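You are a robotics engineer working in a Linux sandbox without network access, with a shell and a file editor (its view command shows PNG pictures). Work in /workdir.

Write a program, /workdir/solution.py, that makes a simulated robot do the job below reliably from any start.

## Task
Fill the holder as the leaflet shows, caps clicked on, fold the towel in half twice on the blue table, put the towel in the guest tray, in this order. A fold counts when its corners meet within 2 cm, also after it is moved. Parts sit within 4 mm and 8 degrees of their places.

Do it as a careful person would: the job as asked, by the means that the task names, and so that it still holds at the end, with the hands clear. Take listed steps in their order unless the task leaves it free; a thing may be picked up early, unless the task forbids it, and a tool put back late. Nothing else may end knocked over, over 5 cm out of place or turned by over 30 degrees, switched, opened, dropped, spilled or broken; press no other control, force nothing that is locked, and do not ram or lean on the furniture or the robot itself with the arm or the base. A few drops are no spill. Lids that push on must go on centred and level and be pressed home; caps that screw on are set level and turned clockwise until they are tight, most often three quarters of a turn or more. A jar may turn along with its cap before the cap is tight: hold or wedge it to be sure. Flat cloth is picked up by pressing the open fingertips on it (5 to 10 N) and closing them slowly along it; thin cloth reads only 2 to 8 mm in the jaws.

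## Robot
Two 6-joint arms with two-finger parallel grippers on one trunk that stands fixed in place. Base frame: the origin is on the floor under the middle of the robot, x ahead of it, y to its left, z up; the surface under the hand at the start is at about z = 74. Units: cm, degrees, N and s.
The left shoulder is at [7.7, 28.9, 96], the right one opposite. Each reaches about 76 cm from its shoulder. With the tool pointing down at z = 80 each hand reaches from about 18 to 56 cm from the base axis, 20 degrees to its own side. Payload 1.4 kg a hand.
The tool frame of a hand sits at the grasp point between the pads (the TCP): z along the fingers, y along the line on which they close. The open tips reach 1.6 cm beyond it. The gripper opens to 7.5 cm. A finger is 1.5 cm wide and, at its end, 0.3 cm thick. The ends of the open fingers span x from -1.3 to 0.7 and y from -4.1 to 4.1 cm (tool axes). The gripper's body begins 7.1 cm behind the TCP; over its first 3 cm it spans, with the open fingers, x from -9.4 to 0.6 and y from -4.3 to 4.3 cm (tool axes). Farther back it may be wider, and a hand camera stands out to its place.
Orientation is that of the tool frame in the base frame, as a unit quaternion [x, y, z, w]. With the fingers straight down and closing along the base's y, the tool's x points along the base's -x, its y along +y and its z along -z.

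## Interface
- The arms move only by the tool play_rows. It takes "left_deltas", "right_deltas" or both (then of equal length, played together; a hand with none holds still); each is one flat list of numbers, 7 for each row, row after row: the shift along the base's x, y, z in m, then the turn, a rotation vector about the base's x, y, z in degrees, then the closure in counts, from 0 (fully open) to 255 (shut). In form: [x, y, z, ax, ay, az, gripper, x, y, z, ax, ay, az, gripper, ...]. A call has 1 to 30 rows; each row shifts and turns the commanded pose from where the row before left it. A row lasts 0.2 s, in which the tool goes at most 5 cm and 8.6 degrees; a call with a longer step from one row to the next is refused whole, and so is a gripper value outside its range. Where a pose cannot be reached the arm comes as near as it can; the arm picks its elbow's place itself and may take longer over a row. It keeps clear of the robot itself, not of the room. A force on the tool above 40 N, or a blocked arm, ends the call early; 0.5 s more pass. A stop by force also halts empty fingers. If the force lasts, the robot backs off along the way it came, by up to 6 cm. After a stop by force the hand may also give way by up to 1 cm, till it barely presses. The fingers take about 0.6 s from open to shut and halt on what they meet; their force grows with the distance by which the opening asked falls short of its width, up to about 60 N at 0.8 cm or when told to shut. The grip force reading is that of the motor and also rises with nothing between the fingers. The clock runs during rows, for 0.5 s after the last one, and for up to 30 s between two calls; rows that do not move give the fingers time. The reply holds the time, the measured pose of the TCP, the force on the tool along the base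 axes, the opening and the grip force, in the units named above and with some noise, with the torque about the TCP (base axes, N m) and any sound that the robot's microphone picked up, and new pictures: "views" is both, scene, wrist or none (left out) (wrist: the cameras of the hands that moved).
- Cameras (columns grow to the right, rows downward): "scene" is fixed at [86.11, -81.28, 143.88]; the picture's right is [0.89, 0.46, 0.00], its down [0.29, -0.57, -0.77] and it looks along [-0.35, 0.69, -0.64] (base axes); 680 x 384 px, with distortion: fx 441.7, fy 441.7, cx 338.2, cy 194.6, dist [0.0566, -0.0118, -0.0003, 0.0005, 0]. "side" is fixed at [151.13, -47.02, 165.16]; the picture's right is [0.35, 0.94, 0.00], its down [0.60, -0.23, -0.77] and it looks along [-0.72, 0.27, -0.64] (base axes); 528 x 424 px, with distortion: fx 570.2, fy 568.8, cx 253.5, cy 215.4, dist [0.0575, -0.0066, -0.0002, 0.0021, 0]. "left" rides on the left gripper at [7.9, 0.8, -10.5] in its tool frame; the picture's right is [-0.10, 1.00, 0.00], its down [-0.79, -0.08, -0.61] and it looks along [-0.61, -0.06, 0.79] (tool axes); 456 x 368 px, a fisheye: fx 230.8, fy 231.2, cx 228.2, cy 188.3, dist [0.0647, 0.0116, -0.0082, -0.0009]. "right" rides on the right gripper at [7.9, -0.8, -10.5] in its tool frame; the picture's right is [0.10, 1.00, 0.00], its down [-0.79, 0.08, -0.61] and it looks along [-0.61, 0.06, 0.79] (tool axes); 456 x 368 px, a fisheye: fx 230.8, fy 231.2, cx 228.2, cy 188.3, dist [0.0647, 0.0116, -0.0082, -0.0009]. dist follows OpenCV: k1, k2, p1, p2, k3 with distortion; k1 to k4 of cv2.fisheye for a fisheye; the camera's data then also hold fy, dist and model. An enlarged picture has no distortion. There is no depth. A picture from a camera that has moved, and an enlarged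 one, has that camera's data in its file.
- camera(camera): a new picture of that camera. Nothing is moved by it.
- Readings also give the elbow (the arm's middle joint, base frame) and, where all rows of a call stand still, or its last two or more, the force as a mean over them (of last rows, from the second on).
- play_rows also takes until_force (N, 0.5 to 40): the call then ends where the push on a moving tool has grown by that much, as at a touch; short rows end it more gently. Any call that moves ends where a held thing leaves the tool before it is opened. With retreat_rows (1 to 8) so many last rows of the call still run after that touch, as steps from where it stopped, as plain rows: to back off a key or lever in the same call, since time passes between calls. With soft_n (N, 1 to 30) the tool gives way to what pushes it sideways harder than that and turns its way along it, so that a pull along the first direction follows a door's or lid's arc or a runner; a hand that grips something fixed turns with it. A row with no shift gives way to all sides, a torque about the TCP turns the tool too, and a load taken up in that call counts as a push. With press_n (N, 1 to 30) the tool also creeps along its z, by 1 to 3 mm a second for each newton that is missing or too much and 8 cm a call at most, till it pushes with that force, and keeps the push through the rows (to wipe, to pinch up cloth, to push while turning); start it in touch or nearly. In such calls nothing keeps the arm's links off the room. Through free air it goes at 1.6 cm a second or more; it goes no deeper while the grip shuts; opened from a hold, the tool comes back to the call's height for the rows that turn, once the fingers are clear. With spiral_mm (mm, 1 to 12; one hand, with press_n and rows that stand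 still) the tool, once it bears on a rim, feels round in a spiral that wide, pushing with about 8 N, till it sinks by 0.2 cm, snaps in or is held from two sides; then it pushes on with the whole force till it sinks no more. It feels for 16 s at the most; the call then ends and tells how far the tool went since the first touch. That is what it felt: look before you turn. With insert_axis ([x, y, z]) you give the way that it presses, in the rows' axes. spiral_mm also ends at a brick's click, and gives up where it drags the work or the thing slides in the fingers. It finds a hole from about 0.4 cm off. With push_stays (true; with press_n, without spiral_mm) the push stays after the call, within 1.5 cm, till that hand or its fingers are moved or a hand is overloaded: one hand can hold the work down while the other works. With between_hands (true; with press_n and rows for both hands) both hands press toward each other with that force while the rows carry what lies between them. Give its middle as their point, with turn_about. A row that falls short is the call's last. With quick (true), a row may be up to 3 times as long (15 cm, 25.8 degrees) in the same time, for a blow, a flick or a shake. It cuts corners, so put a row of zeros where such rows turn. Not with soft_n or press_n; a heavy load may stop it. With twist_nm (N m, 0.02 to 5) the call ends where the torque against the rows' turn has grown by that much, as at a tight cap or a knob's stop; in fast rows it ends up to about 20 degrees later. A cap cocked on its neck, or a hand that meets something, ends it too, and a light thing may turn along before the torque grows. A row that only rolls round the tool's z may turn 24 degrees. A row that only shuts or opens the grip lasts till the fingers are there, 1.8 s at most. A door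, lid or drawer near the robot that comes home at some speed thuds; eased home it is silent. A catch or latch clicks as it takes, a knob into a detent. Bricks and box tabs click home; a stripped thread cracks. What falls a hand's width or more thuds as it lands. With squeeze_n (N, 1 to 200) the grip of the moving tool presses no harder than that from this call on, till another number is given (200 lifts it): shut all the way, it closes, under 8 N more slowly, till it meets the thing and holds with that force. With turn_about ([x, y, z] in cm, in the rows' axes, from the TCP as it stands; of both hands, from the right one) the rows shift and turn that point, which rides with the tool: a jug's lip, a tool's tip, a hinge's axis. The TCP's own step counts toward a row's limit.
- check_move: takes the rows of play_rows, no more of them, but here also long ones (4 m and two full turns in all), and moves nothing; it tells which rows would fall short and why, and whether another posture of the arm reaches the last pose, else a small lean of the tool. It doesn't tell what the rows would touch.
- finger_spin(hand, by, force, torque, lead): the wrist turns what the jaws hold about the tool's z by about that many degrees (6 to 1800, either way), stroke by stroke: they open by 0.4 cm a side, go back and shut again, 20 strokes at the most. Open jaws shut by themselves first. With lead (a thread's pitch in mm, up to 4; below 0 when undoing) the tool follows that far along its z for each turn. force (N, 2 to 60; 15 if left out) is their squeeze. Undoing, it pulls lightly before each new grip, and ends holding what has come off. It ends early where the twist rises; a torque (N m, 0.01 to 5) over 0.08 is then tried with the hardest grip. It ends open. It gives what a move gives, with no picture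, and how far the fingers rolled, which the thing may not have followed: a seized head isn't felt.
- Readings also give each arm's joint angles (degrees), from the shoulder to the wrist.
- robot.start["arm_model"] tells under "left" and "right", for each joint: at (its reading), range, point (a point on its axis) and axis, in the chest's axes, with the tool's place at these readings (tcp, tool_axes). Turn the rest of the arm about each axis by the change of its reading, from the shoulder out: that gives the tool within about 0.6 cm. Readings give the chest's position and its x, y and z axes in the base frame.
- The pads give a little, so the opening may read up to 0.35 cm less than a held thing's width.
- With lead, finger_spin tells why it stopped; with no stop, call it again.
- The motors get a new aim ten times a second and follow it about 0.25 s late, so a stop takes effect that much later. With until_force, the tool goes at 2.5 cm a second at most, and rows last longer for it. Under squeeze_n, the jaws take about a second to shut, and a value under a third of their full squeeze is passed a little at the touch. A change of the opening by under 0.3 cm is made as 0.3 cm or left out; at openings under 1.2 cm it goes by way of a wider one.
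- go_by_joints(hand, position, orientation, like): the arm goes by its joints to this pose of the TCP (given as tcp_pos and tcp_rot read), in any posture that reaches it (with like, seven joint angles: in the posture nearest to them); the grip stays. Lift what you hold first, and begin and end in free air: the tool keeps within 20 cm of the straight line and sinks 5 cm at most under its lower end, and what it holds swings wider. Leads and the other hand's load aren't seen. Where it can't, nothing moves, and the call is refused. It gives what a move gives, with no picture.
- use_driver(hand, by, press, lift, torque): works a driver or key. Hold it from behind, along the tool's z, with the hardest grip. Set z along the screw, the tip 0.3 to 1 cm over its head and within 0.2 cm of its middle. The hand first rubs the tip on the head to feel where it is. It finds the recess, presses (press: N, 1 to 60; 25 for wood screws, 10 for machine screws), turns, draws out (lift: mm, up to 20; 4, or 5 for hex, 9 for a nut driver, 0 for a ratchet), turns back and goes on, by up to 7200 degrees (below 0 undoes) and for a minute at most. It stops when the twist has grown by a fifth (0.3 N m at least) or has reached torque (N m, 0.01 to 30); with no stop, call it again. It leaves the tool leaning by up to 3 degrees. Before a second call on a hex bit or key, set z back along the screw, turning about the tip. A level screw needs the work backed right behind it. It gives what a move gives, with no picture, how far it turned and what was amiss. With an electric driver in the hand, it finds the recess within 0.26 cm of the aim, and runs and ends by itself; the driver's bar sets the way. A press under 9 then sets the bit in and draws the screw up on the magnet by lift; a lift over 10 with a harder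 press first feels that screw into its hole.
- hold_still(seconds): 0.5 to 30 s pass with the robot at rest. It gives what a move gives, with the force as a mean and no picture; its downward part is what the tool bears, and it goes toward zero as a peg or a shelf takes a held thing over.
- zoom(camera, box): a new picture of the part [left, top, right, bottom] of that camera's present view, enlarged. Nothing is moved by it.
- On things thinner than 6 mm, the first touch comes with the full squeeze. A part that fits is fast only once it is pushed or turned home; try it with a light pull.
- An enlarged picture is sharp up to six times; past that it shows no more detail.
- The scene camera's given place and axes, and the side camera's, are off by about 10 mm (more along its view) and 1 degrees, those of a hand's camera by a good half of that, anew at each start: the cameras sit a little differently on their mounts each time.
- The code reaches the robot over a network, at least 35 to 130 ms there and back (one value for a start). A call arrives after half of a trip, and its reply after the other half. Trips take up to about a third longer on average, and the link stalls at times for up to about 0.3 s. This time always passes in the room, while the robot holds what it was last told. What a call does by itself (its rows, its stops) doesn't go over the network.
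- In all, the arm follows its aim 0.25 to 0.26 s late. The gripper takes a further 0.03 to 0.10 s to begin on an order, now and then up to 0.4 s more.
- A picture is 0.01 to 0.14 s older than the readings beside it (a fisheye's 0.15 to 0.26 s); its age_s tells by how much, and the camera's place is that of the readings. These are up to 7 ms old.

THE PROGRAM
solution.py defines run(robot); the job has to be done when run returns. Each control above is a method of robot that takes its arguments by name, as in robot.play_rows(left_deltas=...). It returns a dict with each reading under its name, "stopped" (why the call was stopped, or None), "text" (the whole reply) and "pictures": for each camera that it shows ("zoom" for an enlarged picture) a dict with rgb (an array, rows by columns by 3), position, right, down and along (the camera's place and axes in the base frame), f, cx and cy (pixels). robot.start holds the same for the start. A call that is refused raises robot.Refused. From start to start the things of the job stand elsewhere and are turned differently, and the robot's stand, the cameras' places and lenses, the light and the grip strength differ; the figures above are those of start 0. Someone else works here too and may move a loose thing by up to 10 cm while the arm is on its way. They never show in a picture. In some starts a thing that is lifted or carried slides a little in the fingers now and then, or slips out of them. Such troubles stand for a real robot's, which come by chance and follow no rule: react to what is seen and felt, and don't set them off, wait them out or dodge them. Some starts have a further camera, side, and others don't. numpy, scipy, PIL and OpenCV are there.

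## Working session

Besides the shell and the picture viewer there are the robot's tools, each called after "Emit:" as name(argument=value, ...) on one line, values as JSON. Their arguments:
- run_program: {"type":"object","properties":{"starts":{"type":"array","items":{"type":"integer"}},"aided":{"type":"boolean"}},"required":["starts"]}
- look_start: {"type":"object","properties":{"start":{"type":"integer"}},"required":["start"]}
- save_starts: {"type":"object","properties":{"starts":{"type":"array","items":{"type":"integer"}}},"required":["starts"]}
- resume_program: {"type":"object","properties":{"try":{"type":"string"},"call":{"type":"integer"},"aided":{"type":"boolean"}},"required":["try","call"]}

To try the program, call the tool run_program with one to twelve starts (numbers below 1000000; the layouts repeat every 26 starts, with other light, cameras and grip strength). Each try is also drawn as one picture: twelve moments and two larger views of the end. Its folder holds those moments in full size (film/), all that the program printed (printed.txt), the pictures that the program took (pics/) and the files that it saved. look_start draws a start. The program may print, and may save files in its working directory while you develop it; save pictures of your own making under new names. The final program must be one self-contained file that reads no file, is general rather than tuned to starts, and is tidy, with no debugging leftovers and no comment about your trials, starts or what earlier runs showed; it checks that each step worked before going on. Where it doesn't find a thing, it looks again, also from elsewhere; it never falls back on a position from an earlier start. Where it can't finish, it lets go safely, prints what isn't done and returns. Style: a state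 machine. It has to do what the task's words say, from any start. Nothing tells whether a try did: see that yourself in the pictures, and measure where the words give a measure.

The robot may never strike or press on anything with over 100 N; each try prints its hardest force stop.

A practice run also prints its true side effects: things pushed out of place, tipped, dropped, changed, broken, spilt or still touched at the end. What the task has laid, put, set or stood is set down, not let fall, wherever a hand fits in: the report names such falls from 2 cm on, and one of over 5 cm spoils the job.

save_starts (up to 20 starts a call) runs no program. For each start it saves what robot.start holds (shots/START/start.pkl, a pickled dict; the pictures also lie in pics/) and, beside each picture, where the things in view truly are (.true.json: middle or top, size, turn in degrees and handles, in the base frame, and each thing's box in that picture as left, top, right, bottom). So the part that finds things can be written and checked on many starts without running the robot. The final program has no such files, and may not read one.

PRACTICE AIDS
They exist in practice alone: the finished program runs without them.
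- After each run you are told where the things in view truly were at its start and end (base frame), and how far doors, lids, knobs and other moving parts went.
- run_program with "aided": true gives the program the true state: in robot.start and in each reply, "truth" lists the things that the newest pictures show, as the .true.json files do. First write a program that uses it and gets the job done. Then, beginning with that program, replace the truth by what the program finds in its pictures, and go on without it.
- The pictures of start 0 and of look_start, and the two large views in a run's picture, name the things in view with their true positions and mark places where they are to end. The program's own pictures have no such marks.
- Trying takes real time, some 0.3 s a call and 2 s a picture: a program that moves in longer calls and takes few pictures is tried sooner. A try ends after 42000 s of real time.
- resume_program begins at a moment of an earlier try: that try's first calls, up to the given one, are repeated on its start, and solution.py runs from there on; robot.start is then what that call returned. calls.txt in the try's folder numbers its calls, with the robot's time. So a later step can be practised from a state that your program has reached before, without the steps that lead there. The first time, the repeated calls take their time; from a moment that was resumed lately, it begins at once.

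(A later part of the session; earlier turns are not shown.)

```bash
cd /workdir && cat q31.py; python q31.py 114 093 | cut -c1-150 | head -150; sed -n 75,125p src/g_towel.py
```

```text
import sys,glob,re,ast,numpy as np
from itertools import combinations
for d in sorted(sum((glob.glob('runs/%s_*'%a) for a in sys.argv[1:]),[])):
    out=[]; last=None; gap=''
    for l in open(d+'/log.txt'):
        if '## view' in l:
            c=np.array(ast.literal_eval(l[l.index('[['):l.index(']]')+2])); nxt=l.split('-> ')[1].split()[0]
            w=max(np.hypot(*(c[i]-c[j])[:2]) for i,j in combinations(range(4),2)); adj=max(np.hypot(*(c[i]-c[i-1])[:2]) for i in range(4))
        if 'nip_hem ## op 7' in l: gap=l.split('gap ')[1].split()[0]
        if '## box' in l:
            b=l[l.index('['):l.index(']')+1]
            if w>20: out=[b]; 
            else: out.append('%s %.1f/%.1f z%.1f'%(b,w,adj,c[:,2].max()-74))
            if nxt not in('fold_across','stow') and out: print(d[-3:],*out,gap,nxt); out=[]; gap=''
244 [13.1 40.8 12.6] [13.5 20.5 12.6] 1.6/1.6 z2.2 [14.  19.1 12.7] 1.2/1.2 z2.6 1.12 finish
244 [13.  40.3 12.5] [13.7 20.6 12.8] 1.6/1.6 z2.6 [13.9 20.4 13. ] 1.9/1.4 z3.1 1.2 finish
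245 [13.2 40.5 12.5] [14.2 20.9 13.1] 1.9/1.9 z2.8  shake_out
245 [13.1 40.5 12.5] [14.1 20.2 12.8] 1.4/1.4 z2.5 [14.6 20.2 13.3] 1.7/1.3 z2.7 1.13 finish
246 [13.4 40.7 12.2] [13.3 20.1 12.4] 1.5/1.5 z2.5 [13.5 20.  12.9] 1.6/1.4 z5.5 1.28 finish
246 [13.1 41.  12.4] [13.2 20.2 12.6] 1.8/1.6 z2.4 [14.  20.7 12.6] 1.9/1.5 z2.8 1.22 finish
246 [13.3 40.3 12.7] [13.3 20.6 12.8] 1.6/1.6 z2.0 [13.4 20.4 12.6] 1.5/1.3 z2.5 1.27 finish
248 [13.2 41.2 12.5] [13.7 20.3 12.6] 1.5/1.5 z2.6 [14.3 19.5 12. ] 2.0/1.3 z2.9 1.14 finish
248 [13.2 41.1 12.3] [13.7 20.5 12.6] 1.6/1.6 z2.1 [14.7 20.8 13.1] 1.8/1.5 z3.0 1.18 finish
248 [13.2 40.9 12.3] [14.4 20.7 13.6] 1.7/1.7 z2.2  shake_out
248 [13.2 41.  12.5] [13.8 20.8 12.3] 2.1/2.1 z2.3 [14.6 19.8 12.8] 1.4/1.4 z2.4 1.1 finish
252 [12.9 40.7 12.5] [13.4 20.6 12.8] 2.0/1.8 z2.7 [13.5 19.6 13.1] 1.9/1.3 z3.0 1.15 finish
256 [13.1 41.2 12.5] [13.3 20.3 12.7] 1.7/1.7 z2.1 [13.7 19.6 12.6] 2.2/2.2 z3.3 1.28 finish
256 [13.  40.5 12.4] [13.3 20.  12.7] 1.1/1.1 z2.4 [13.6 19.8 12.8] 1.2/1.2 z2.9 1.31 finish
258 [13.  40.6 12.6] [13.2 20.5 12.5] 1.7/1.7 z2.2 [13.4 19.7 12.6] 2.2/2.2 z4.0 1.41 finish
258 [13.2 41.  12.3] [13.1 20.5 12.7] 1.6/1.6 z2.2 [13.7 19.7 12.7] 2.1/2.1 z2.8 1.26 finish
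260 [13.2 40.4 12.5] [13.8 20.8 13.1] 2.3/2.3 z2.4 [14.7 20.1 12.6] 1.5/1.2 z2.8 1.1 finish
260 [13.2 40.5 12.5] [13.6 20.7 13.1] 1.6/1.6 z2.2 [14.7 19.6 12.5] 1.5/1.5 z3.1 1.25 finish
262 [13.3 40.8 12.6] [13.  20.2 12. ] 1.7/1.6 z2.6 [13.5 19.5 12.2] 1.4/1.4 z3.0 1.23 finish
262 [13.6 40.4 12.6] [13.4 20.  12.5] 1.8/1.8 z2.3 [13.7 19.  12.9] 2.5/2.5 z2.7 1.19 finish
262 [13.2 40.3 12.6] [13.1 20.5 12.4] 1.5/1.5 z2.3 [13.2 20.1 12.2] 1.6/1.4 z2.5 1.15 finish
264 [13.  40.3 12.3] [13.8 20.4 12.7] 2.1/2.1 z2.2 [15.3 19.6 12.8] 1.7/1.7 z2.5 1.33 finish
264 [13.  40.3 12.6] [13.2 20.5 12.7] 1.7/1.7 z2.2 [14.2 20.  11.9] 2.3/2.3 z2.4 1.33 finish
267 [13.1 40.3 12.5] [13.3 20.1 12.7] 1.4/1.4 z2.3 [13.1 20.  12.6] 1.4/1.4 z2.3 [13.1 20.  12.4] 1.4/1.4 z2.3 [13.1 19.9 12.5] 1.4/1.4 z2.3 [13.1 20.
267 [13.1 40.4 12.6] [13.5 20.5 13. ] 1.7/1.1 z2.3 [13.5 20.3 12.8] 1.7/1.1 z2.3 [13.5 20.2 12.9] 1.7/1.1 z2.3 [13.5 20.1 12.8] 1.7/1.1 z2.3 [13.6 20.
268 [13.1 40.9 12.3] [13.5 20.  12.8] 1.2/1.1 z2.4 [14.2 20.4 12.7] 1.5/1.4 z2.3 1.12 finish
268 [13.2 40.8 12.3] [13.3 20.4 12.5] 1.6/1.6 z2.4 [14.7 19.8 12.2] 1.8/1.5 z2.7 1.16 finish
271 [13.4 41.2 12.5] [14.1 20.4 13.3] 1.2/1.2 z2.4  shake_out
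271 [13.3 41.1 12.7] [13.9 20.5 13.1] 1.6/1.6 z2.4 [15.1 19.7 12.5] 1.0/1.0 z3.2 0.94 finish
271 [13.2 40.8 12.6] [14.  20.1 13.1] 1.2/1.2 z2.7 [15.2 19.7 12.6] 0.9/0.8 z3.1 1.15 finish
271 [13.3 40.5 12.5] [15.3 20.5 13.8] 1.6/1.6 z2.3  shake_out
271 [13.1 40.7 12.4] [15.7 21.  13.2] 3.5/3.5 z2.7  shake_out
272 [13.3 40.5 12.4] [13.6 20.2 12.7] 1.5/1.5 z2.5 [13.8 19.8 11.9] 1.5/1.4 z2.9  finish
272 [13.3 40.7 12.5] [13.2 20.5 12.6] 1.2/1.2 z2.1 [13.8 20.7 12.6] 1.3/1.3 z2.6  finish
272 [13.7 40.8 12.4] [14.  20.7 13.1] 1.9/1.9 z3.0 [13.8 20.  12.1] 2.2/2.2 z3.3  finish
272 [13.1 40.7 12.6] [13.3 20.8 12.8] 1.5/1.5 z2.2 [13.8 21.2 11.9] 1.9/1.5 z2.4  finish
274 [13.2 40.6 12.4] [14.6 20.7 13.8] 1.7/1.7 z2.3  shake_out
274 [13.2 40.6 12.3] [13.8 20.4 12.9] 1.1/1.1 z2.2 [14.3 20.  13.1] 1.4/1.0 z2.6  finish
274 [13.  40.9 12.4] [13.9 20.9 13.1] 1.8/1.8 z3.0 [14.5 20.3 13.1] 1.7/1.7 z3.3  finish
276 [13.2 40.7 12.6] [13.8 20.4 13.3] 1.8/1.8 z2.8 [15.2 19.8 12.6] 1.7/1.7 z3.9 1.07 finish
276 [13.1 40.4 12.5] [13.5 20.5 12.9] 1.4/1.4 z2.1 [14.4 20.3 12.7] 2.5/2.4 z2.5  finish
276 [13.4 40.9 12.7] [13.5 20.3 12.5] 1.4/1.4 z2.1 [13.8 20.5 12.9] 2.2/1.5 z2.5  finish
278 [13.3 40.5 12.6] [13.3 19.8 12.1] 1.2/1.0 z2.8 [13.2 19.1 12.3] 1.3/1.3 z3.1 1.22 finish
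279 [13.1 40.  12.6] [13.2 20.1 12.6] 1.6/1.6 z2.2 [13.  19.8 11.7] 1.1/1.1 z2.8 1.21 finish
279 [13.1 40.  12.5] [13.4 20.4 12.7] 1.7/1.5 z2.5 [14.4 18.9 11.9] 1.5/1.5 z2.7 1.21 finish
282 [13.  41.2 12.6] [13.5 20.8 12.7] 1.5/1.5 z2.1 [13.7 20.4 12.9] 1.4/1.4 z2.8  finish
282 [12.9 40.8 12.6] [13.1 20.4 12.6] 1.2/1.2 z2.1 [13.5 20.2 12.6] 1.3/1.3 z2.6  finish
282 [13.2 41.  12.3] [13.1 20.5 12.7] 0.9/0.8 z2.2 [13.8 20.  12.8] 1.1/1.0 z2.7  finish
282 [13.1 40.8 12.4] [13.  20.  12.1] 1.4/1.2 z2.9 [13.5 19.4 12.3] 1.3/1.3 z3.2  finish
284 [13.  40.8 12.6] [13.3 20.5 12.7] 1.2/1.2 z2.1 [13.4 20.3 12.9] 2.0/1.4 z2.6  finish
284 [13.  40.8 12.4] [13.1 20.4 12.4] 1.4/1.4 z2.6 [13.3 19.6 12.7] 1.3/1.1 z3.0  finish
284 [13.4 41.1 12.5] [13.3 19.8 12.5] 1.3/1.3 z2.4 [13.3 19.4 12.6] 1.6/1.6 z3.0  finish
284 [12.8 40.8 12.4] [13.3 20.1 12.8] 1.3/1.3 z2.1 [13.6 19.4 12.8] 1.1/1.1 z2.8  finish
286 [13.2 40.5 12.4] [13.4 20.2 12.7] 1.5/1.5 z2.6 [14.4 19.8 12.5] 1.4/1.4 z3.2  finish
286 [13.2 40.7 12.2] [13.6 20.3 12.9] 1.1/1.1 z2.2 [14.3 20.2 12.6] 2.1/1.8 z2.5  finish
286 [13.1 40.7 12.5] [13.6 20.3 12.7] 1.8/1.8 z2.2 [14.5 19.8 12.7] 1.5/1.2 z2.7 1.08 finish
290 [13.2 40.7 12.5] [13.1 20.5 12.5] 1.4/1.4 z2.2 [14.  19.7 12.5] 1.4/1.4 z2.6  finish
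290 [13.3 40.3 12.6] [13.  20.6 12.5] 1.6/1.6 z2.4 [14.1 20.  11.5] 1.4/1.4 z2.5  finish
293 [13.2 40.6 12.4] [13.6 20.4 12.7] 1.8/1.2 z1.9 [14.6 19.8 12.4] 1.5/1.5 z2.2  finish
293 [13.6 41.  12.6] [13.5 20.3 12.6] 1.8/1.8 z2.3 [13.3 19.2 12.3] 1.2/1.2 z2.9 1.21 finish
293 [13.3 40.  12.4] [13.4 20.3 12.4] 1.6/1.6 z2.0 [14.3 19.5 12.1] 2.0/1.7 z3.5 1.16 finish
293 [13.6 41.1 12.5] [13.4 20.3 12.5] 1.3/1.2 z2.3 [14.1 19.9 12.3] 1.0/0.9 z2.6  finish
294 [13.1 41.2 12.5] [13.4 20.4 12.3] 1.1/1.1 z2.4 [13.7 20.9 12.5] 1.5/1.0 z2.5  finish
294 [13.6 41.6 12.5] [13.3 20.1 12.4] 0.9/0.9 z3.0 [13.2 20.1 12.5] 1.5/1.5 z3.3  finish
294 [13.4 41.1 12.6] [13.4 20.1 12.5] 1.6/1.6 z2.3 [15.2 20.1 12.9] 1.2/1.1 z2.6 1.07 finish
294 [13.3 41.3 12.3] [14.  19.9 13.5] 1.3/1.3 z2.5 [23.6 19.4 11.2] 12.6/11.3 z1.7 0.24 shake_out
class Tip:
    """A place where the towel's outline juts out: perhaps one of its corners."""

    def __init__(self, footprint, point, fill):
        self.point, self.fill = at_height(point, TABLE_Z), fill
        self.outward = azimuth(point - footprint.points[norm(footprint.points - point) < 5].mean(0))
        guesses = [Corner(flat_pose(*point[:2], self.outward - 135 * side), side) for side in (1, -1)]
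        self.corner = max((guess.fitted(footprint.views, 1, 1.5, 20) for guess in guesses), key=lambda corner: corner.score)
        self.striped = footprint.stripe(self.corner, 6.0)

    @property
    def flat(self):
        return self.corner.score > FLAT and self.striped > 0.6 and self.fill > 0.25

    @property
    def likeness(self):
        """How much it looks like a corner, from 0 to 1."""
        return 1.0 if self.flat else np.clip((0.4 - self.fill) * 4, 0, 0.6) + 0.2 * max(self.striped, 0)


class Footprint:
    """The towel from above, as the part of a plane that all pictures show covered by it."""

    def __init__(self, views, around, z):
        axis = np.arange(-45, 45, CELL)
        self.views, self.cells = views, grid(axis + around[0], axis + around[1], [z]).reshape(len(axis), len(axis), 3)
        labels = np.array([view.label_at(self.cells) for view in views])
        sights, bare = (labels < DARK).sum(0), np.isin(labels, (TABLE, BROWN)).any(0)
        yellow = ((labels == YELLOW).sum(0) > 0.4 * sights) & ~bare
        yellow = cv2.morphologyEx(yellow.astype(np.uint8), cv2.MORPH_OPEN, disc(0.25))
        cloth = cv2.morphologyEx(yellow, cv2.MORPH_CLOSE, disc(2.0)) & ~bare
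        count, parts, stats, _ = cv2.connectedComponentsWithStats(cloth)
        self.mask = ndimage.binary_fill_holes(parts == (1 + stats[1:, 4].argmax() if count > 1 else -1))
        self.white = np.isin(labels, (WHITE, OTHER)).sum(0) > 0.4 * sights
        self.points = self.cells[self.mask]
        self.area = len(self.points) * CELL ** 2
        self.hidden = self.cells[(cv2.dilate(self.mask.astype(np.uint8), disc(1.5)) > 0) & (sights == 0)]

    @property
    def middle(self):
        return at_height(self.points.mean(0), TABLE_Z)

    def tips(self):
        fills = cv2.filter2D(self.mask.astype(np.float32), -1, disc(4) / disc(4).sum())
        outline = max(cv2.findContours(self.mask.astype(np.uint8), cv2.RETR_EXTERNAL, cv2.CHAIN_APPROX_NONE)[0], key=len)
        columns, rows = outline[:, 0].T
        fills = ndimage.gaussian_filter1d(fills[rows, columns], 1.5, mode='wrap')
        jutting = (fills == ndimage.minimum_filter1d(fills, 25, mode='wrap')) & (fills < 0.42)
        return [Tip(self, point, fill) for point, fill in zip(self.cells[rows, columns][jutting], fills[jutting])]

    def box(self, heading):
```

```bash
cd /workdir && ls && wc -l src/*.py && cat src/i_folding.py
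```

```text
__pycache__
base.py
build.py
cal1.py
cal2.py
cal_obs.pkl
colstat.py
core.py
cs.py
cy.py
dev.py
e1.py
ed.py
f1.py
f2.py
fin.py
ft.py
ft2.py
go1
hdr.py
lay.py
lg
lk.py
log.txt
lw
map.py
mj.py
mjall
mk.py
mock.py
mock2.py
mont.py
ms.py
mv.py
old.txt
old_g_towel.py
p1.py
p10.py
p11.py
p12.py
p13.py
p2.py
p3.py
p4.py
p5.py
p6.py
p7.py
p8.py
p9.py
pf.py
pics
q1.py
q10.py
q11.py
q12.py
q13.py
q14.py
q15.py
q16.py
q17.py
q18.py
q19.py
q2.py
q20.py
q21.py
q22.py
q23.py
q24.py
q25.py
q26.py
q27.py
q28.py
q29.py
q3.py
q30.py
q31.py
q32.py
q33.py
q34.py
q35.py
q36.py
q37.py
q4.py
q5.py
q6.py
q7.py
q8.py
q9.py
r1.py
r2.py
r3.py
r3all
r4.py
resume.txt
rp.py
runs
s1.py
s10.py
s11.py
s12.py
s13.py
s14.py
s15.py
s16.py
s17.py
s18.py
s19.py
s2.py
s20.py
s21.py
s22.py
s23.py
s24.py
s3.py
s4.py
s5.py
s6.py
s7.py
s8.py
s9.py
see.py
sh1
shots
solution.py
src
src_016
src_058
src_061
src_062
src_063
src_078
src_080
src_093
src_113
st.py
start0
surveys.txt
t1.py
t2.py
tb.py
tb2.py
tb3.py
tl
tr.py
tw.py
v
variants.txt
vw.py
wh.py
x1.py
x2.py
x3.py
x4.py
x5.py
x6.py
x7.py
x8.py
x9.py
x_fold1.py
x_transfer.py
xh.py
xv.py
   199 src/a_geometry.py
   421 src/b_vision.py
   172 src/c_calibration.py
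   466 src/d_scene.py
   326 src/e_arm.py
   332 src/f_holder.py
   201 src/g_towel.py
   376 src/h_strokes.py
   316 src/i_folding.py
   317 src/j_job.py
  3126 total


# ---------------------------------------------------------------------------------------------
# Handling the towel
# ---------------------------------------------------------------------------------------------

# How far the upper corners are set back from the lower ones, along and outward, at the end that stays and at the flap.
SETBACKS = np.array([(-0.1, -0.35), (0.6, -1.1)])
FLIP_LEAN = 10
RETRY_LEANS = (0, 4, -4, 8)


def nip_of(arm):
    return place(arm.pose @ shift(NIP))


def pinching(arm):
    return arm.load is None and arm.closure > 250


def holds_cloth(arm):
    return pinching(arm) and arm.gap > 0.01 and arm.reading('finger_force') > 1.5


def check_hold(arms):
    if not all(map(holds_cloth, arms)):
        raise Trouble('the towel has slipped from the fingers')


def fine_way(arm, poses):
    """The fingertips' way, as read, in straight legs on which the wrist's joints turn evenly and so keep to their ranges."""
    def quartered(points):
        return np.r_[np.concatenate(np.linspace(points[:-1], points[1:], 4, endpoint=False, axis=1)), points[-1:]]

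    way = arm.linkage.tool(quartered(np.r_[[arm.linkage.solve(arm.command)[0]], arm.aim_for(np.array(poses))]))
    way = np.r_[[arm.command], way[1:]] @ shift(NIP)
    way[:, :3, 3] = quartered(place(way[::4]))
    return way


def sweep(paths, speed=3.0, held=True):
    """Leads the fingertips of one hand or both through their poses, in step."""
    ways = {arm: fine_way(arm, poses) for arm, poses in paths.items()}
    steps = np.array([difference(way[:-1], way[1:]) for way in ways.values()])
    time = np.r_[0, np.cumsum(np.maximum(norm(steps[..., :3]) / speed, norm(steps[..., 3:]) / 7).max(0) + 1e-6)]
    moments = np.interp(eased(int(np.ceil(1.32 * time[-1]))) * time[-1], time, np.arange(len(time)))
    legs = np.minimum(moments.astype(int), len(time) - 2)
    rows = {arm: arm.rows(np.concatenate([between(way[leg], way[leg + 1], [moment - leg]) for leg, moment in zip(legs, moments)])
                          @ shift(-NIP)) for arm, way in ways.items()}
    reply = next(iter(paths)).link.play(rows)
    if reply['stopped']:
        raise Trouble(f'the hands stopped: {reply["stopped"]}')
    if held:
        check_hold(paths)


def note_lag(arms):
    """The lag that friction has left will be much the same after a further move in the same direction."""
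    for arm in arms:
        arm.lag = (arm.linkage.solve(arm.command)[0] - arm.reach(arm.pose)[0]).clip(-2 * PLAY, 2 * PLAY)


def sight_corner(arm, corner, layers, reach=2.5):
    """Looks where a corner lies. If the picture of the strip ends short of it, the opposite corner tells."""
    view = arm.look()
    seen = corner.fitted([view], layers, reach)
    if layers == 2 and view.label_at(carry(seen.pose, [-0.5, 0, 1])) == UNSEEN:
        seen = corner.opposite().fitted([view], layers, reach).opposite()
    if seen.score < FLAT - 0.15:
        raise Trouble('a corner of the towel does not lie as it did')
    return seen


class Pinch:
    """A hand that takes the hem beside a corner. It looks from the first pose and pinches in the stance of the second."""

    def __init__(self, arm, grip, corner, poses, facing=0):
        self.arm, self.grip, self.corner, self.facing, self.outlook = arm, grip, corner, facing, poses[0]
        self.stance = inverse(corner.hem(facing).frames(grip.start)[1]) @ poses[1]
        self.planned_heading, self.poses, self.stray = corner.heading, None, None

    def aim(self):
        self.corner = sight_corner(self.arm, self.corner, self.grip.layers)

    def hover(self):
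        """Brings the open fingertips just over the hem. After a miss the hand leans a little otherwise."""
        arm, grip = self.arm, self.grip
        arm.rise()
        arm.travel(self.outlook, grip.opening)
        self.aim()
        rows = grip.outer_finger + (0, 0, 0, RETRY_LEANS[arm.misses % 4], 0)
        hems = [Corner(shift(self.corner.point) @ turn(2, heading), self.corner.side).hem(self.facing)
                for heading in (self.corner.heading, self.planned_heading)]
        ways = [np.c_[rows[:, :3], np.minimum(rows[:, 3], grip.lean + more)] for more in (15, 7, 0)]
        choices = [hem.frames(way) @ shift(np.outer(grip.gaps / 2, [0, -hem.side, 0])) @ turn(1, tilt) @ self.stance
                   for tilt in (0, -7, 7) for hem in hems for way in ways]
        self.poses = max(choices, key=lambda poses: min(0.5, *arm.reach(np.r_[poses, raised(poses[:1], 4)])[1]))
        arm.line(raised(self.poses[0], 4))
        arm.approach(raised(self.poses[0], 1.8))

    def pressing(self):
        """The rows that set the fingertips down and press, and those that close them slowly."""
        arm, grip = self.arm, self.grip
        touch = arm.bearing(self.poses[0], NIP, 0)
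        poses = np.array([arm.bearing(pose, NIP, grip.press) for pose in self.poses])
        down = np.r_[between(arm.command, touch, [0, 0.4, 0.75, 1]), between(touch, poses[0], [0, 0.5, 1])]
        return arm.rows(down), arm.rows(np.r_[poses, poses[[-1, -1]]], np.r_[grip.gaps[1:], 0, 0])

    def note_stray(self):
        """How far along the hem and outward the fingertips have come down beside their aim."""
        hem = self.corner.hem(self.facing)
        along, outward, _ = (nip_of(self.arm) - carry(self.poses[0], NIP)) @ hem.pose[:3, :3]
        self.stray = np.array([along, hem.side * outward, 0, 0, 0])


class TipPinch(Pinch):
    """A hand that takes the tip at which a course begins; after a miss it tries farther in, or for the top layer lower down."""

    def __init__(self, course, footprint):
        super().__init__(course.arm, course.grip, course.hem, course.poses()[[2, 0]])
        self.footprint = footprint

    def aim(self):
        if self.poses is None:
            if not self.footprint.still_there(self.arm.look()):
                raise Trouble('the towel has been moved')
        elif self.grip is TOP_GRIP:
            self.corner = Corner(raised(self.corner.pose, -0.6), self.corner.side)
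        else:
            self.corner = self.corner.moved(0, -0.7)


def take_hold(*pinches):
    link = pinches[0].arm.link
    for _ in range(3):
        for pinch in sorted(pinches, key=lambda pinch: pinch.arm.parked):
            pinch.hover()
        arms = [pinch.arm for pinch in pinches]
        down, closing = zip(*(pinch.pressing() for pinch in pinches))
        if link.play(dict(zip(arms, down)), squeeze_n=200)['stopped']:
            raise Trouble('the fingers have met something on their way down')
        for pinch in pinches:
            pinch.note_stray()
        if link.play(dict(zip(arms, closing)))['stopped']:
            link.play({arm: [[0, 0, 0, 0, 0, 0, 255]] for arm in arms})
        for arm in arms:
            arm.misses = 0 if holds_cloth(arm) else arm.misses + 1
        pinches = [pinch for pinch in pinches if pinch.arm.misses]
        if not pinches:
            return
        for pinch in pinches:
            pinch.arm.grip(1.5)
    raise Trouble('the fingers have missed the towel')


def release(arms, opening=3.0, ways_out=None):
    """Opens slowly, so that the hem unbends, draws the fingers out from under it and goes up."""
    for _ in range(3):
        rows = {arm: np.c_[np.zeros((6, 6)), np.linspace(arm.closure, closure_for(opening), 7)[1:]] for arm in arms}
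        if not arms[0].link.play(rows)['stopped']:
            break
    if ways_out:
        sweep(dict(zip(arms, ways_out)), 1.0, held=False)
    for arm in arms:
        arm.rise(1.5)


def stretch(arms):
    """Draws the hands apart till the towel is taut between them, and eases off. Gives their distance."""
    left, right = arms
    way = unit((nip_of(left) - nip_of(right)) * (1, 1, 0))

    def widen(by):
        left.link.play({arm: [np.r_[way * by / 400 * arm.linkage.side, 0, 0, 0, 255]] * 2 for arm in arms})
        check_hold(arms)
        return norm(nip_of(left) - nip_of(right))

    spans = [0, widen(1.5)]
    while spans[-1] - spans[-2] > 0.8 and spans[-1] < DIAGONAL - 3:
        spans.append(widen(1.5))
    return spans[-1] - 0.3


def spread_out(courses, footprint, site, depth):
    take_hold(*(TipPinch(course, footprint) for course in courses))
    sweep({course.arm: course.poses()[1:] for course in courses})
    lay_out(courses, site, depth)


def lay_out(holds, site, depth):
    """Draws the towel taut as it hangs at the end of these courses, and lays it out away from the robot."""
    arms = [hold.arm for hold in holds]
    courses = plan_laying(holds, site, depth, stretch(arms))
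    sweep({course.arm: course.poses()[:1] for course in courses})
    sweep({course.arm: course.poses()[1:] for course in courses}, 2.5)
    release(arms)


def shake_out(course, footprint):
    """Lets the towel hang from one hand, which untangles it, and lays it down at full length."""
    arm, poses = course.arm, course.poses()
    arm.other.park()
    take_hold(TipPinch(course, footprint))
    sweep({arm: poses[1:7]}, 4)
    sweep({arm: poses[7:]})
    release([arm])


def fold_lengthwise(courses, corners, site, flap_side, least):
    """Hangs the towel from the ends of a long edge, lays half of it down and sets these corners on the lower ones.

    The upper half will run on the inside of the second fold, so it is set back a little from the flap's end.
    Gives the middle of the strip's open side; if the lower edge does not come to lie flat, the towel is left hanging.
    """
    arms = [course.arm for course in courses]
    pinches = [Pinch(course.arm, HEM_GRIP, corner, course.poses(), course.facing) for course, corner in zip(courses, corners)]
    take_hold(*pinches)
    sweep({course.arm: course.poses()[2:len(PEEL) + 1] for course in courses})
    lower = Corner.pair(site, LONG + 0.6)

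    def follow(rows, speed, setbacks=SETBACKS):
        ends = [corner.moved(*setback) for corner, setback in zip(lower, setbacks[::-flap_side])]
        sweep({course.arm: hem_course(course.arm, course.facing, (end, rows + pinch.stray)).poses(course.costs.argmin())
               for course, pinch, end in zip(courses, pinches, ends)}, speed)

    follow(FIRST_FOLD[:-4], 2, 0 * SETBACKS)
    for look in range(4):
        seen = [corner.fitted([arm.look()], 1, 4 if look else 6, 20) for arm, corner in zip(arms, lower)]
        length = norm(seen[0].point - seen[1].point)
        hung_short = not look and carry(inverse(site), place(edge_between(*seen)))[0] > 3
        if min(corner.score for corner in seen) < least or abs(length - LONG) > 1.5 or hung_short:
            follow(FIRST_FOLD[[-7, -9, 0]], 2)
            return None
        expected, lower = lower, Corner.pair(edge_between(*seen), length)
        if look and max(norm(corner.point - before.point) for corner, before in zip(lower, expected)) < 1:
            break
        follow(FIRST_FOLD[[-4]], 1.5, 0 * SETBACKS)
    follow(FIRST_FOLD[-3:-1], 1.5)
    note_lag(arms)
    follow(FIRST_FOLD[-1:], 1)
    release(arms)
    return edge_between(*lower)


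def fold_across(arms, flap, end):
    """Flips one end of the strip onto the other. The pinch drags the strip, so half way the hand looks where that end lies."""
    course = cheapest(Course.along(arm, STRIP_GRIP.opening, (flap, SECOND_FOLD)) for arm in arms)
    arm, pinch = course.arm, Pinch(course.arm, STRIP_GRIP, flap, course.poses())
    arm.other.park()
    take_hold(pinch)

    def arc_to(corner):
        arc, landing = SECOND_FOLD[2:], Corner(corner.pose, flap.side).moved(-0.3, LONG)
        from_flap, to_end = pinch.corner.frames(arc), landing.frames(arc + pinch.stray * (1, -1, 0, 0, 0))
        shares = np.linspace(0, 1.1, len(arc)).clip(0, 1)
        frames = np.concatenate([between(a, b, [share]) for a, b, share in zip(from_flap, to_end, shares)])
        way = Course(arm, frames @ turn(0, flap.side * FLIP_LEAN * shares), arc[:, 4], 3, leans=flap.side * LEANS[2:])
        return way.poses(course.costs.argmin())

    end = end.moved(0, -2.3)
    sweep({arm: arc_to(end)[:7]}, 2.5)
    arm.catch_up()
    end = sight_corner(arm, end, 2, 4)
    poses = arc_to(end)
    sweep({arm: poses[7:-2]}, 2)
    note_lag([arm])
    sweep({arm: poses[-2:-1]}, 1.5)
    release([arm], 3.0, [poses[-1:]])


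def take_stack(arms, corner):
    """Lifts the folded towel by the end with its corners. Gives the arm and its stance."""
    courses = [Course.along(arm, STACK_GRIP.opening, (corner, LIFT_STACK)) for arm in arms]
    costs = np.array([course.costs + Berth(course.arm, corner.side).costs for course in courses])
    index, stance = np.unravel_index(costs.argmin(), costs.shape)
    if np.isinf(costs.min()):
        raise Trouble('no arm reaches from the towel to the tray')
    arm, poses = arms[index], courses[index].poses(stance)
    arm.other.park()
    take_hold(Pinch(arm, STACK_GRIP, corner, poses))
    sweep({arm: poses[2:]})
    arm.catch_up()
    return arm, stance


def lay_stack(arm, side, stance):
    """Swings the hanging stack over the tray and lays it in. Gives the heading of its short edges."""
    scene = arm.scene
    for _ in range(3):
        poses, corner = Berth(arm, side).plan(stance)
        sweep({arm: swing_to(arm, poses[0])})
        if not scene.tray_moved([arm.look()] + fixed_views(arm.link, scene)):
            break
    sweep({arm: poses[1:]}, 2)
    release([arm], 4.0)
    return corner.heading


def put_down(arms):
    """Brings whatever the hands still hold well over the table, lowers it as far as there is room, and lets go of it."""
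    paths = {}
    for arm in arms:
        height = max(0, (load_foot(arm)[2] if arm.load else nip_of(arm)[2] - 3) - TABLE_Z)
        inward = np.clip(17 - arm.scene.inset(nip_of(arm)), 0, 2 * height) * arm.scene.table[:3, 1]
        paths[arm] = [arm.pose]
        for step in (inward * (arm.load is None), -height * UP):
            way = shift(np.linspace(0, step, 24)) @ paths[arm][-1]
            paths[arm].append(way[np.argmin(np.r_[np.isfinite(effort(arm, way[1:], 3.5)), False])])
    try:
        sweep(paths, held=False)
    finally:
        for arm in arms:
            arm.load = None
        release(arms, 4.2)
```

```bash
cd /workdir && cat src/j_job.py
```

```text
# ---------------------------------------------------------------------------------------------
# The state machine
# ---------------------------------------------------------------------------------------------

MOST_UNFOLDINGS = 50
MOST_TRIES = 4


class Job:
    def __init__(self, robot):
        self.link = Link(robot)
        self.scene, self.arms = unknown_scene(self.link)
        self.way = self.missing = None
        self.troubles = self.searches = self.picks = self.folds = self.refolds = self.tries = 0
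        self.towel = self.tips = self.top = self.ends = self.open_side = self.laid_at = None
        self.spread_site = self.fold_site = self.lane = None
        self.unfoldings, self.let_go_at = [], []
        self.surveyed = self.shifted = False
        self.chance = np.random.default_rng(0)

    def survey(self):
        """Maps the table with all cameras and calibrates the arms on it."""
        scene, arms = self.scene, self.arms = unknown_scene(self.link)
        views = []
        for camera in self.link.fixed_cameras:
            views.append(scene.view(camera, self.link.picture(camera)))
            scene.observe(views[-1])
        views += [arm.look() for arm in arms]
        for ahead in grid([45], [0, 25, -25], [TABLE_Z]):
            views += look_with_either(arms, ahead, 0.3) if scene.holder_mark is None else []
        if scene.holder_mark is None:
            raise Trouble('the holder is not to be seen')
        scene.find_fixtures(views)
        for arm in arms[::-1]:
            arm.other.park()
            holder = place(scene.holder)
            things = np.mean([scene.foot(thing) for thing in scene.things if thing.support > 0.45] or [holder], 0)
            targets = [things, holder] if arm.hand == 'left' else [holder, carry(scene.holder, [20, -12, 0])]
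            views += filter(None, (look_at(arm, target) for target in (targets + [(things + holder) / 2]) * 2))
        scene.find_fixtures(views)
        if scene.table is None or scene.tray is None or len(scene.last_known) > 2:
            raise Trouble('the pictures give no clear map of the table')
        self.surveyed = True
        return 'choose'

    def target(self, kind):
        """Where a thing of this kind goes next, and the bottle that a cap would go on."""
        if kind != CAP:
            return self.scene.hole(kind), None
        bottle = next(bottle for bottle in map(self.scene.seated, BOTTLES[3::-1]) if not bottle.capped)
        return self.scene.foot(bottle) + CAP_SEAT * UP, bottle

    def choose(self):
        """Bottles first, then caps; the far end of the holder before the near one."""
        scene = self.scene
        wanted = [kind for kind in BOTTLES[::-1] if not scene.seated(kind)]
        if not wanted and all(scene.seated(kind).capped for kind in BOTTLES[:4]):
            return 'inspect'
        self.missing = next((kind for kind in wanted or [CAP] if not scene.loose(kind)), None)
        if self.missing is not None:
            return 'search'
        ways = [plan_carry(self.arms, thing, *self.target(kind)) for kind in wanted or [CAP] for thing in scene.loose(kind)]
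        ways = [way for way in ways if way]
        if not ways:
            raise Trouble('there is no way to grip the things that are left')
        self.way = min(ways, key=lambda way: way.cost - 6 * way.thing.kind + 5 * way.thing.failures)
        return 'pick' if self.picks < 60 else 'give_up'

    def search(self):
        self.searches += 1
        target = self.scene.place_to_search(self.missing)
        if (target is None or self.searches > 10) and self.missing == CAP and not self.shifted:
            return 'shift_towel'
        if target is None or self.searches > 50:
            return 'give_up'
        look_with_either(self.arms, target, 0.3)
        return 'choose'

    def pick(self):
        self.picks += 1
        self.way.thing.failures += 1
        pick_up(self.way)
        return 'put'

    def put(self):
        if not self.way.final:
            set_down(self.way)
        elif self.way.thing.kind == CAP:
            press_cap(self.way, self.target(CAP)[1])
        else:
            seat_bottle(self.way)
        return 'choose'

    def recover(self):
        """After trouble: find out what the hands still hold, get clear of the work and look."""
        self.lay_towel_down()
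        self.unfoldings.append('setback')
        for arm in self.arms:
            if arm.load and arm.gap < width_of(arm.load.kind) - 0.9:
                self.scene.lose(arm.load, load_foot(arm))
                arm.load = None
            if arm.load and self.way.snapped:
                self.target(CAP)[1].capped = True
                let_go(arm)
            arm.rise()
            if arm.load:
                return 'replan'
        return 'survey' if not self.surveyed else 'choose' if self.scene.sought else 'view_towel'

    def lay_towel_down(self):
        """A towel that is left hanging might slide off the table, so one hand lays it out as after a shake."""
        holding = [arm for arm in self.arms if holds_cloth(arm)]
        hangs = self.lane is not None and any(nip_of(arm)[2] > TABLE_Z + 14 for arm in holding)
        course = plan_rescue(holding, self.lane) if hangs else None
        if course:
            course.arm.other.grip(4.2, 3)
            course.arm.other.park()
            sweep({course.arm: course.poses()})
            release([course.arm])
            self.laid_at, self.tries = self.lane.mean(0), MOST_TRIES
        elif any(map(pinching, self.arms)):
            put_down(list(filter(pinching, self.arms)))

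    def replan(self):
        """The hand still holds its load: it tries once more, then sets the thing down to grip it anew."""
        way, arm = self.way, self.way.arm
        check_load(arm)
        target, bottle = self.target(arm.load.kind)
        held = {(arm, way.slant): (0, way.pick)}
        again = cheapest_carry(way.thing, held, target, grasp_options([arm], arm.load.kind, target, 1.0, [bottle]), True)
        if again is None or way.setbacks:
            again = relay([arm], way.thing, held) or relay([arm], way.thing, held, None, 90) or again
        if again is None:
            raise Trouble(f'there is no place for the {NAMES[arm.load.kind]}')
        self.way, again.setbacks = again, way.setbacks + 1
        return 'put'

    def look_at_towel(self):
        scene = self.scene
        around = self.towel.middle if self.towel else scene.heap.mean(0) if len(scene.heap) else spot_towel(self.arms)
        around, self.laid_at = at_height(around, TABLE_Z) if self.laid_at is None else self.laid_at, None
        self.towel = survey_towel(self.arms, around, 2 ** self.folds)
        return self.towel

    def best_tips(self):
        """The towel's tips, those first that are most like corners; chance keeps a vain try from repeating."""
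        return sorted(self.tips, key=lambda tip: self.chance.normal(0, 0.1) + 0.5 * self.just_held(tip)
                      - tip.likeness - norm(tip.point - self.towel.middle) / 25)

    def just_held(self, tip):
        return any(norm((tip.point - nip)[:2]) < 8 for nip in self.let_go_at)

    @property
    def stuck(self):
        """Whether the last two tries have both ended in a setback."""
        return self.unfoldings[-3:].count('setback') > 1

    def shift_towel(self):
        """A cap that is nowhere to be seen may lie under the towel."""
        scene, towel = self.scene, self.look_at_towel()
        self.tips = towel.tips()
        lanes = carry(sites(scene, 28, 16)[0], [(8, 9, 0), (8, -9, 0)])
        lanes = lanes[np.argsort(abs(norm(lanes.mean(1) - towel.middle) - 30) + abs(scene.inset(lanes) - 19).max(1))[:3]]
        course = plan_shake(self.arms, self.best_tips(), lanes)
        if course is None:
            raise Trouble('no tip of the towel is within reach')
        shake_out(course, towel)
        self.shifted, self.laid_at = True, lanes[0].mean(0)
        scene.find_heap(self.look_at_towel().views + fixed_views(self.link, scene))
        scene.search_anew(CAP, towel.middle)
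        return 'choose'

    def inspect(self):
        """Looks whether the holder is filled as it should be; from then on only the towel and the tray matter."""
        scene = self.scene
        views = [view for kind in (ORANGE, PINK) for view in look_with_either(self.arms, scene.hole(kind) + 4 * UP, 0.5)]
        for bottle in map(scene.seated, BOTTLES):
            if scene.absent(views, bottle):
                scene.lose(bottle, scene.foot(bottle))
                return 'choose'
        scene.things, scene.sought = [thing for thing in scene.things if thing.seated], ()
        self.troubles, self.unfoldings = 0, []
        look_at_tray(self.arms)
        return 'view_towel'

    def view_towel(self):
        """Judges from the towel's outline how far the folding has got. An untidy towel is opened and folded again."""
        towel = self.look_at_towel()
        if self.scene.tray_moved(towel.views) or self.fold_site is None:
            self.spread_site, self.fold_site = spreading_site(self.arms), folding_site(self.arms)
            self.lane = shaking_lane(self.scene, *self.spread_site)
        self.tips, self.top = towel.tips(), None
        if self.folds:
            near_side, depth, length, least_depth = towel.box(self.open_side)
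            self.ends = Corner.pair(near_side, length)[::self.fold_site[1]]
            in_tray = self.scene.within_tray(towel.points).min() > -2
            leeway = 1.5 + in_tray + 0.3 * self.refolds
            neat = least_depth > SHORT / 2 - 0.8 * leeway and depth < FOLDED_DEPTH + 0.7 * in_tray + leeway and self.tries < MOST_TRIES
            if neat and self.folds == 2 and abs(length - LONG / 2 - 0.5) < leeway:
                return 'finish' if in_tray else 'stow'
            if neat and abs(length - LONG - 1) < leeway:
                self.folds = 1
                return 'fold_across'
            self.refolds += 1
            self.top = LAYER * np.clip(round(LONG * SHORT / towel.area), 2, 4) + TRAY_FLOOR * in_tray
        self.folds = self.tries = 0
        if len(self.unfoldings) >= MOST_UNFOLDINGS:
            return 'give_up'
        return 'shake_out' if self.top else 'fold_lengthwise'

    def shake_out(self):
        """A towel that is folded, or that has stayed doubled through an earlier shake, is taken by its top layer."""
        top = self.top or 2 * LAYER * (self.unfoldings.count('shake') % 2)
        tips = self.best_tips()
        course = plan_shake(self.arms, tips, [self.lane], top) or plan_shake(self.arms, tips, halves(self.lane), top)
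        if course is None and self.unfoldings[-3:] == ['setback'] * 3:
            return 'give_up'
        if course is None:
            raise Trouble('no tip of the towel is within reach')
        self.unfoldings.append('shake')
        self.let_go_at = [place(course.poses()[0])]
        shake_out(course, self.towel)
        self.laid_at, self.let_go_at = self.lane.mean(0), []
        return 'view_towel'

    def spread_out(self):
        """Lifts the towel by two tips that lie far apart; those that hung lowest the last time are the surest."""
        site, depth = self.spread_site
        least = 0.1 if self.unfoldings[-1:] == ['shake'] else 0.65
        pairs = [pair for pair in combinations(self.tips, 2) if norm(pair[0].point - pair[1].point) > SHORT + 3
                 and self.towel.promise(*pair) > (2 if all(map(self.just_held, pair)) else least)]
        uphill = site[:3, 0] * 0.03 * (self.unfoldings[-1:] != ['shake'])
        pairs.sort(key=lambda pair: (pair[0].point + pair[1].point) @ uphill - self.towel.promise(*pair) + self.chance.normal(0, 0.05))
        plans = (plan_spread(self.arms, pair, site) for pair in pairs)
        courses = next(filter(None, plans), None) if 'shake' in self.unfoldings[-5:] and not self.stuck else None
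        if courses is None:
            return 'shake_out'
        self.unfoldings.append('spread')
        self.let_go_at = [place(course.poses()[0]) for course in courses]
        spread_out(courses, self.towel, site, depth)
        self.let_go_at = [nip_of(arm) for arm in self.arms]
        self.laid_at = carry(site, [depth / 2, 0, 0])
        return 'view_towel'

    def fold_lengthwise(self):
        site, flap_side = self.fold_site
        worth_trying = self.towel.area > 0.45 * LONG * SHORT and self.unfoldings[-3:] != ['fold'] * 3 and not self.stuck
        least = 0.85 - 0.01 * len(self.unfoldings)
        plan = plan_fold(self.arms, self.towel, self.best_tips(), site, least) if worth_trying else None
        if plan is None:
            return 'spread_out'
        self.unfoldings.append('fold')
        edge = fold_lengthwise(*plan, site, flap_side, least + 0.1)
        if edge is None:
            lay_out(plan[0], *self.spread_site)
            self.let_go_at = [nip_of(arm) for arm in self.arms]
            self.laid_at = carry(self.spread_site[0], [SHORT / 2, 0, 0])
        else:
            self.folds, self.open_side, self.laid_at = 1, azimuth(edge[:3, 0]), carry(edge, [SHORT / 4, 0, 0])
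        return 'view_towel'

    def fold_across(self):
        self.tries += 1
        fold_across(self.arms, *self.ends)
        self.tries = 0
        self.folds, self.laid_at = 2, carry(self.ends[1].pose, [SHORT / 4, -self.ends[1].side * LONG / 4, 0])
        return 'view_towel'

    def stow(self):
        corner = self.ends[1]
        self.tries += 1
        look_at_tray(self.arms)
        arm, stance = take_stack(self.arms, corner)
        self.open_side = lay_stack(arm, corner.side, stance)
        self.tries, self.laid_at = 0, place(self.scene.tray) + 0.8 * UP
        return 'view_towel'

    def finish(self):
        self.withdraw()
        print('Done: the holder is filled and the folded towel lies in the tray.')

    def give_up(self):
        self.withdraw()
        for kind in BOTTLES:
            bottle = self.scene.seated(kind)
            if bottle is None:
                print(f'Not done: the {NAMES[kind]} is not in the holder.')
            if kind != PURPLE and not (bottle and bottle.capped):
                print(f'Not done: the {NAMES[kind]} has no cap on.')
        print('Not done: the towel does not lie neatly folded in the tray.')

    def withdraw(self):
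        """Sets down what the hands still hold and takes them away from the work."""
        for arm in self.arms:
            try:
                if arm.load or pinching(arm):
                    put_down([arm])
                arm.park()
            except Trouble as trouble:
                print(f'The {arm.hand} arm stays where it is: {trouble}.')

    STATES = ('survey', 'choose', 'search', 'pick', 'put', 'recover', 'replan', 'shift_towel', 'inspect', 'view_towel',
              'shake_out', 'spread_out', 'fold_lengthwise', 'fold_across', 'stow', 'finish', 'give_up')

    def work(self, state):
        """Runs the states, each of which names the next one."""
        while state in self.STATES:
            try:
                state = getattr(self, state)()
            except Trouble as trouble:
                print(f'Setback in {state}: {trouble}.')
                self.troubles += 1
                state = 'recover' if self.troubles < (10 if self.scene.sought else 25) else 'give_up'


def run(robot):
    Job(robot).work('survey')
```

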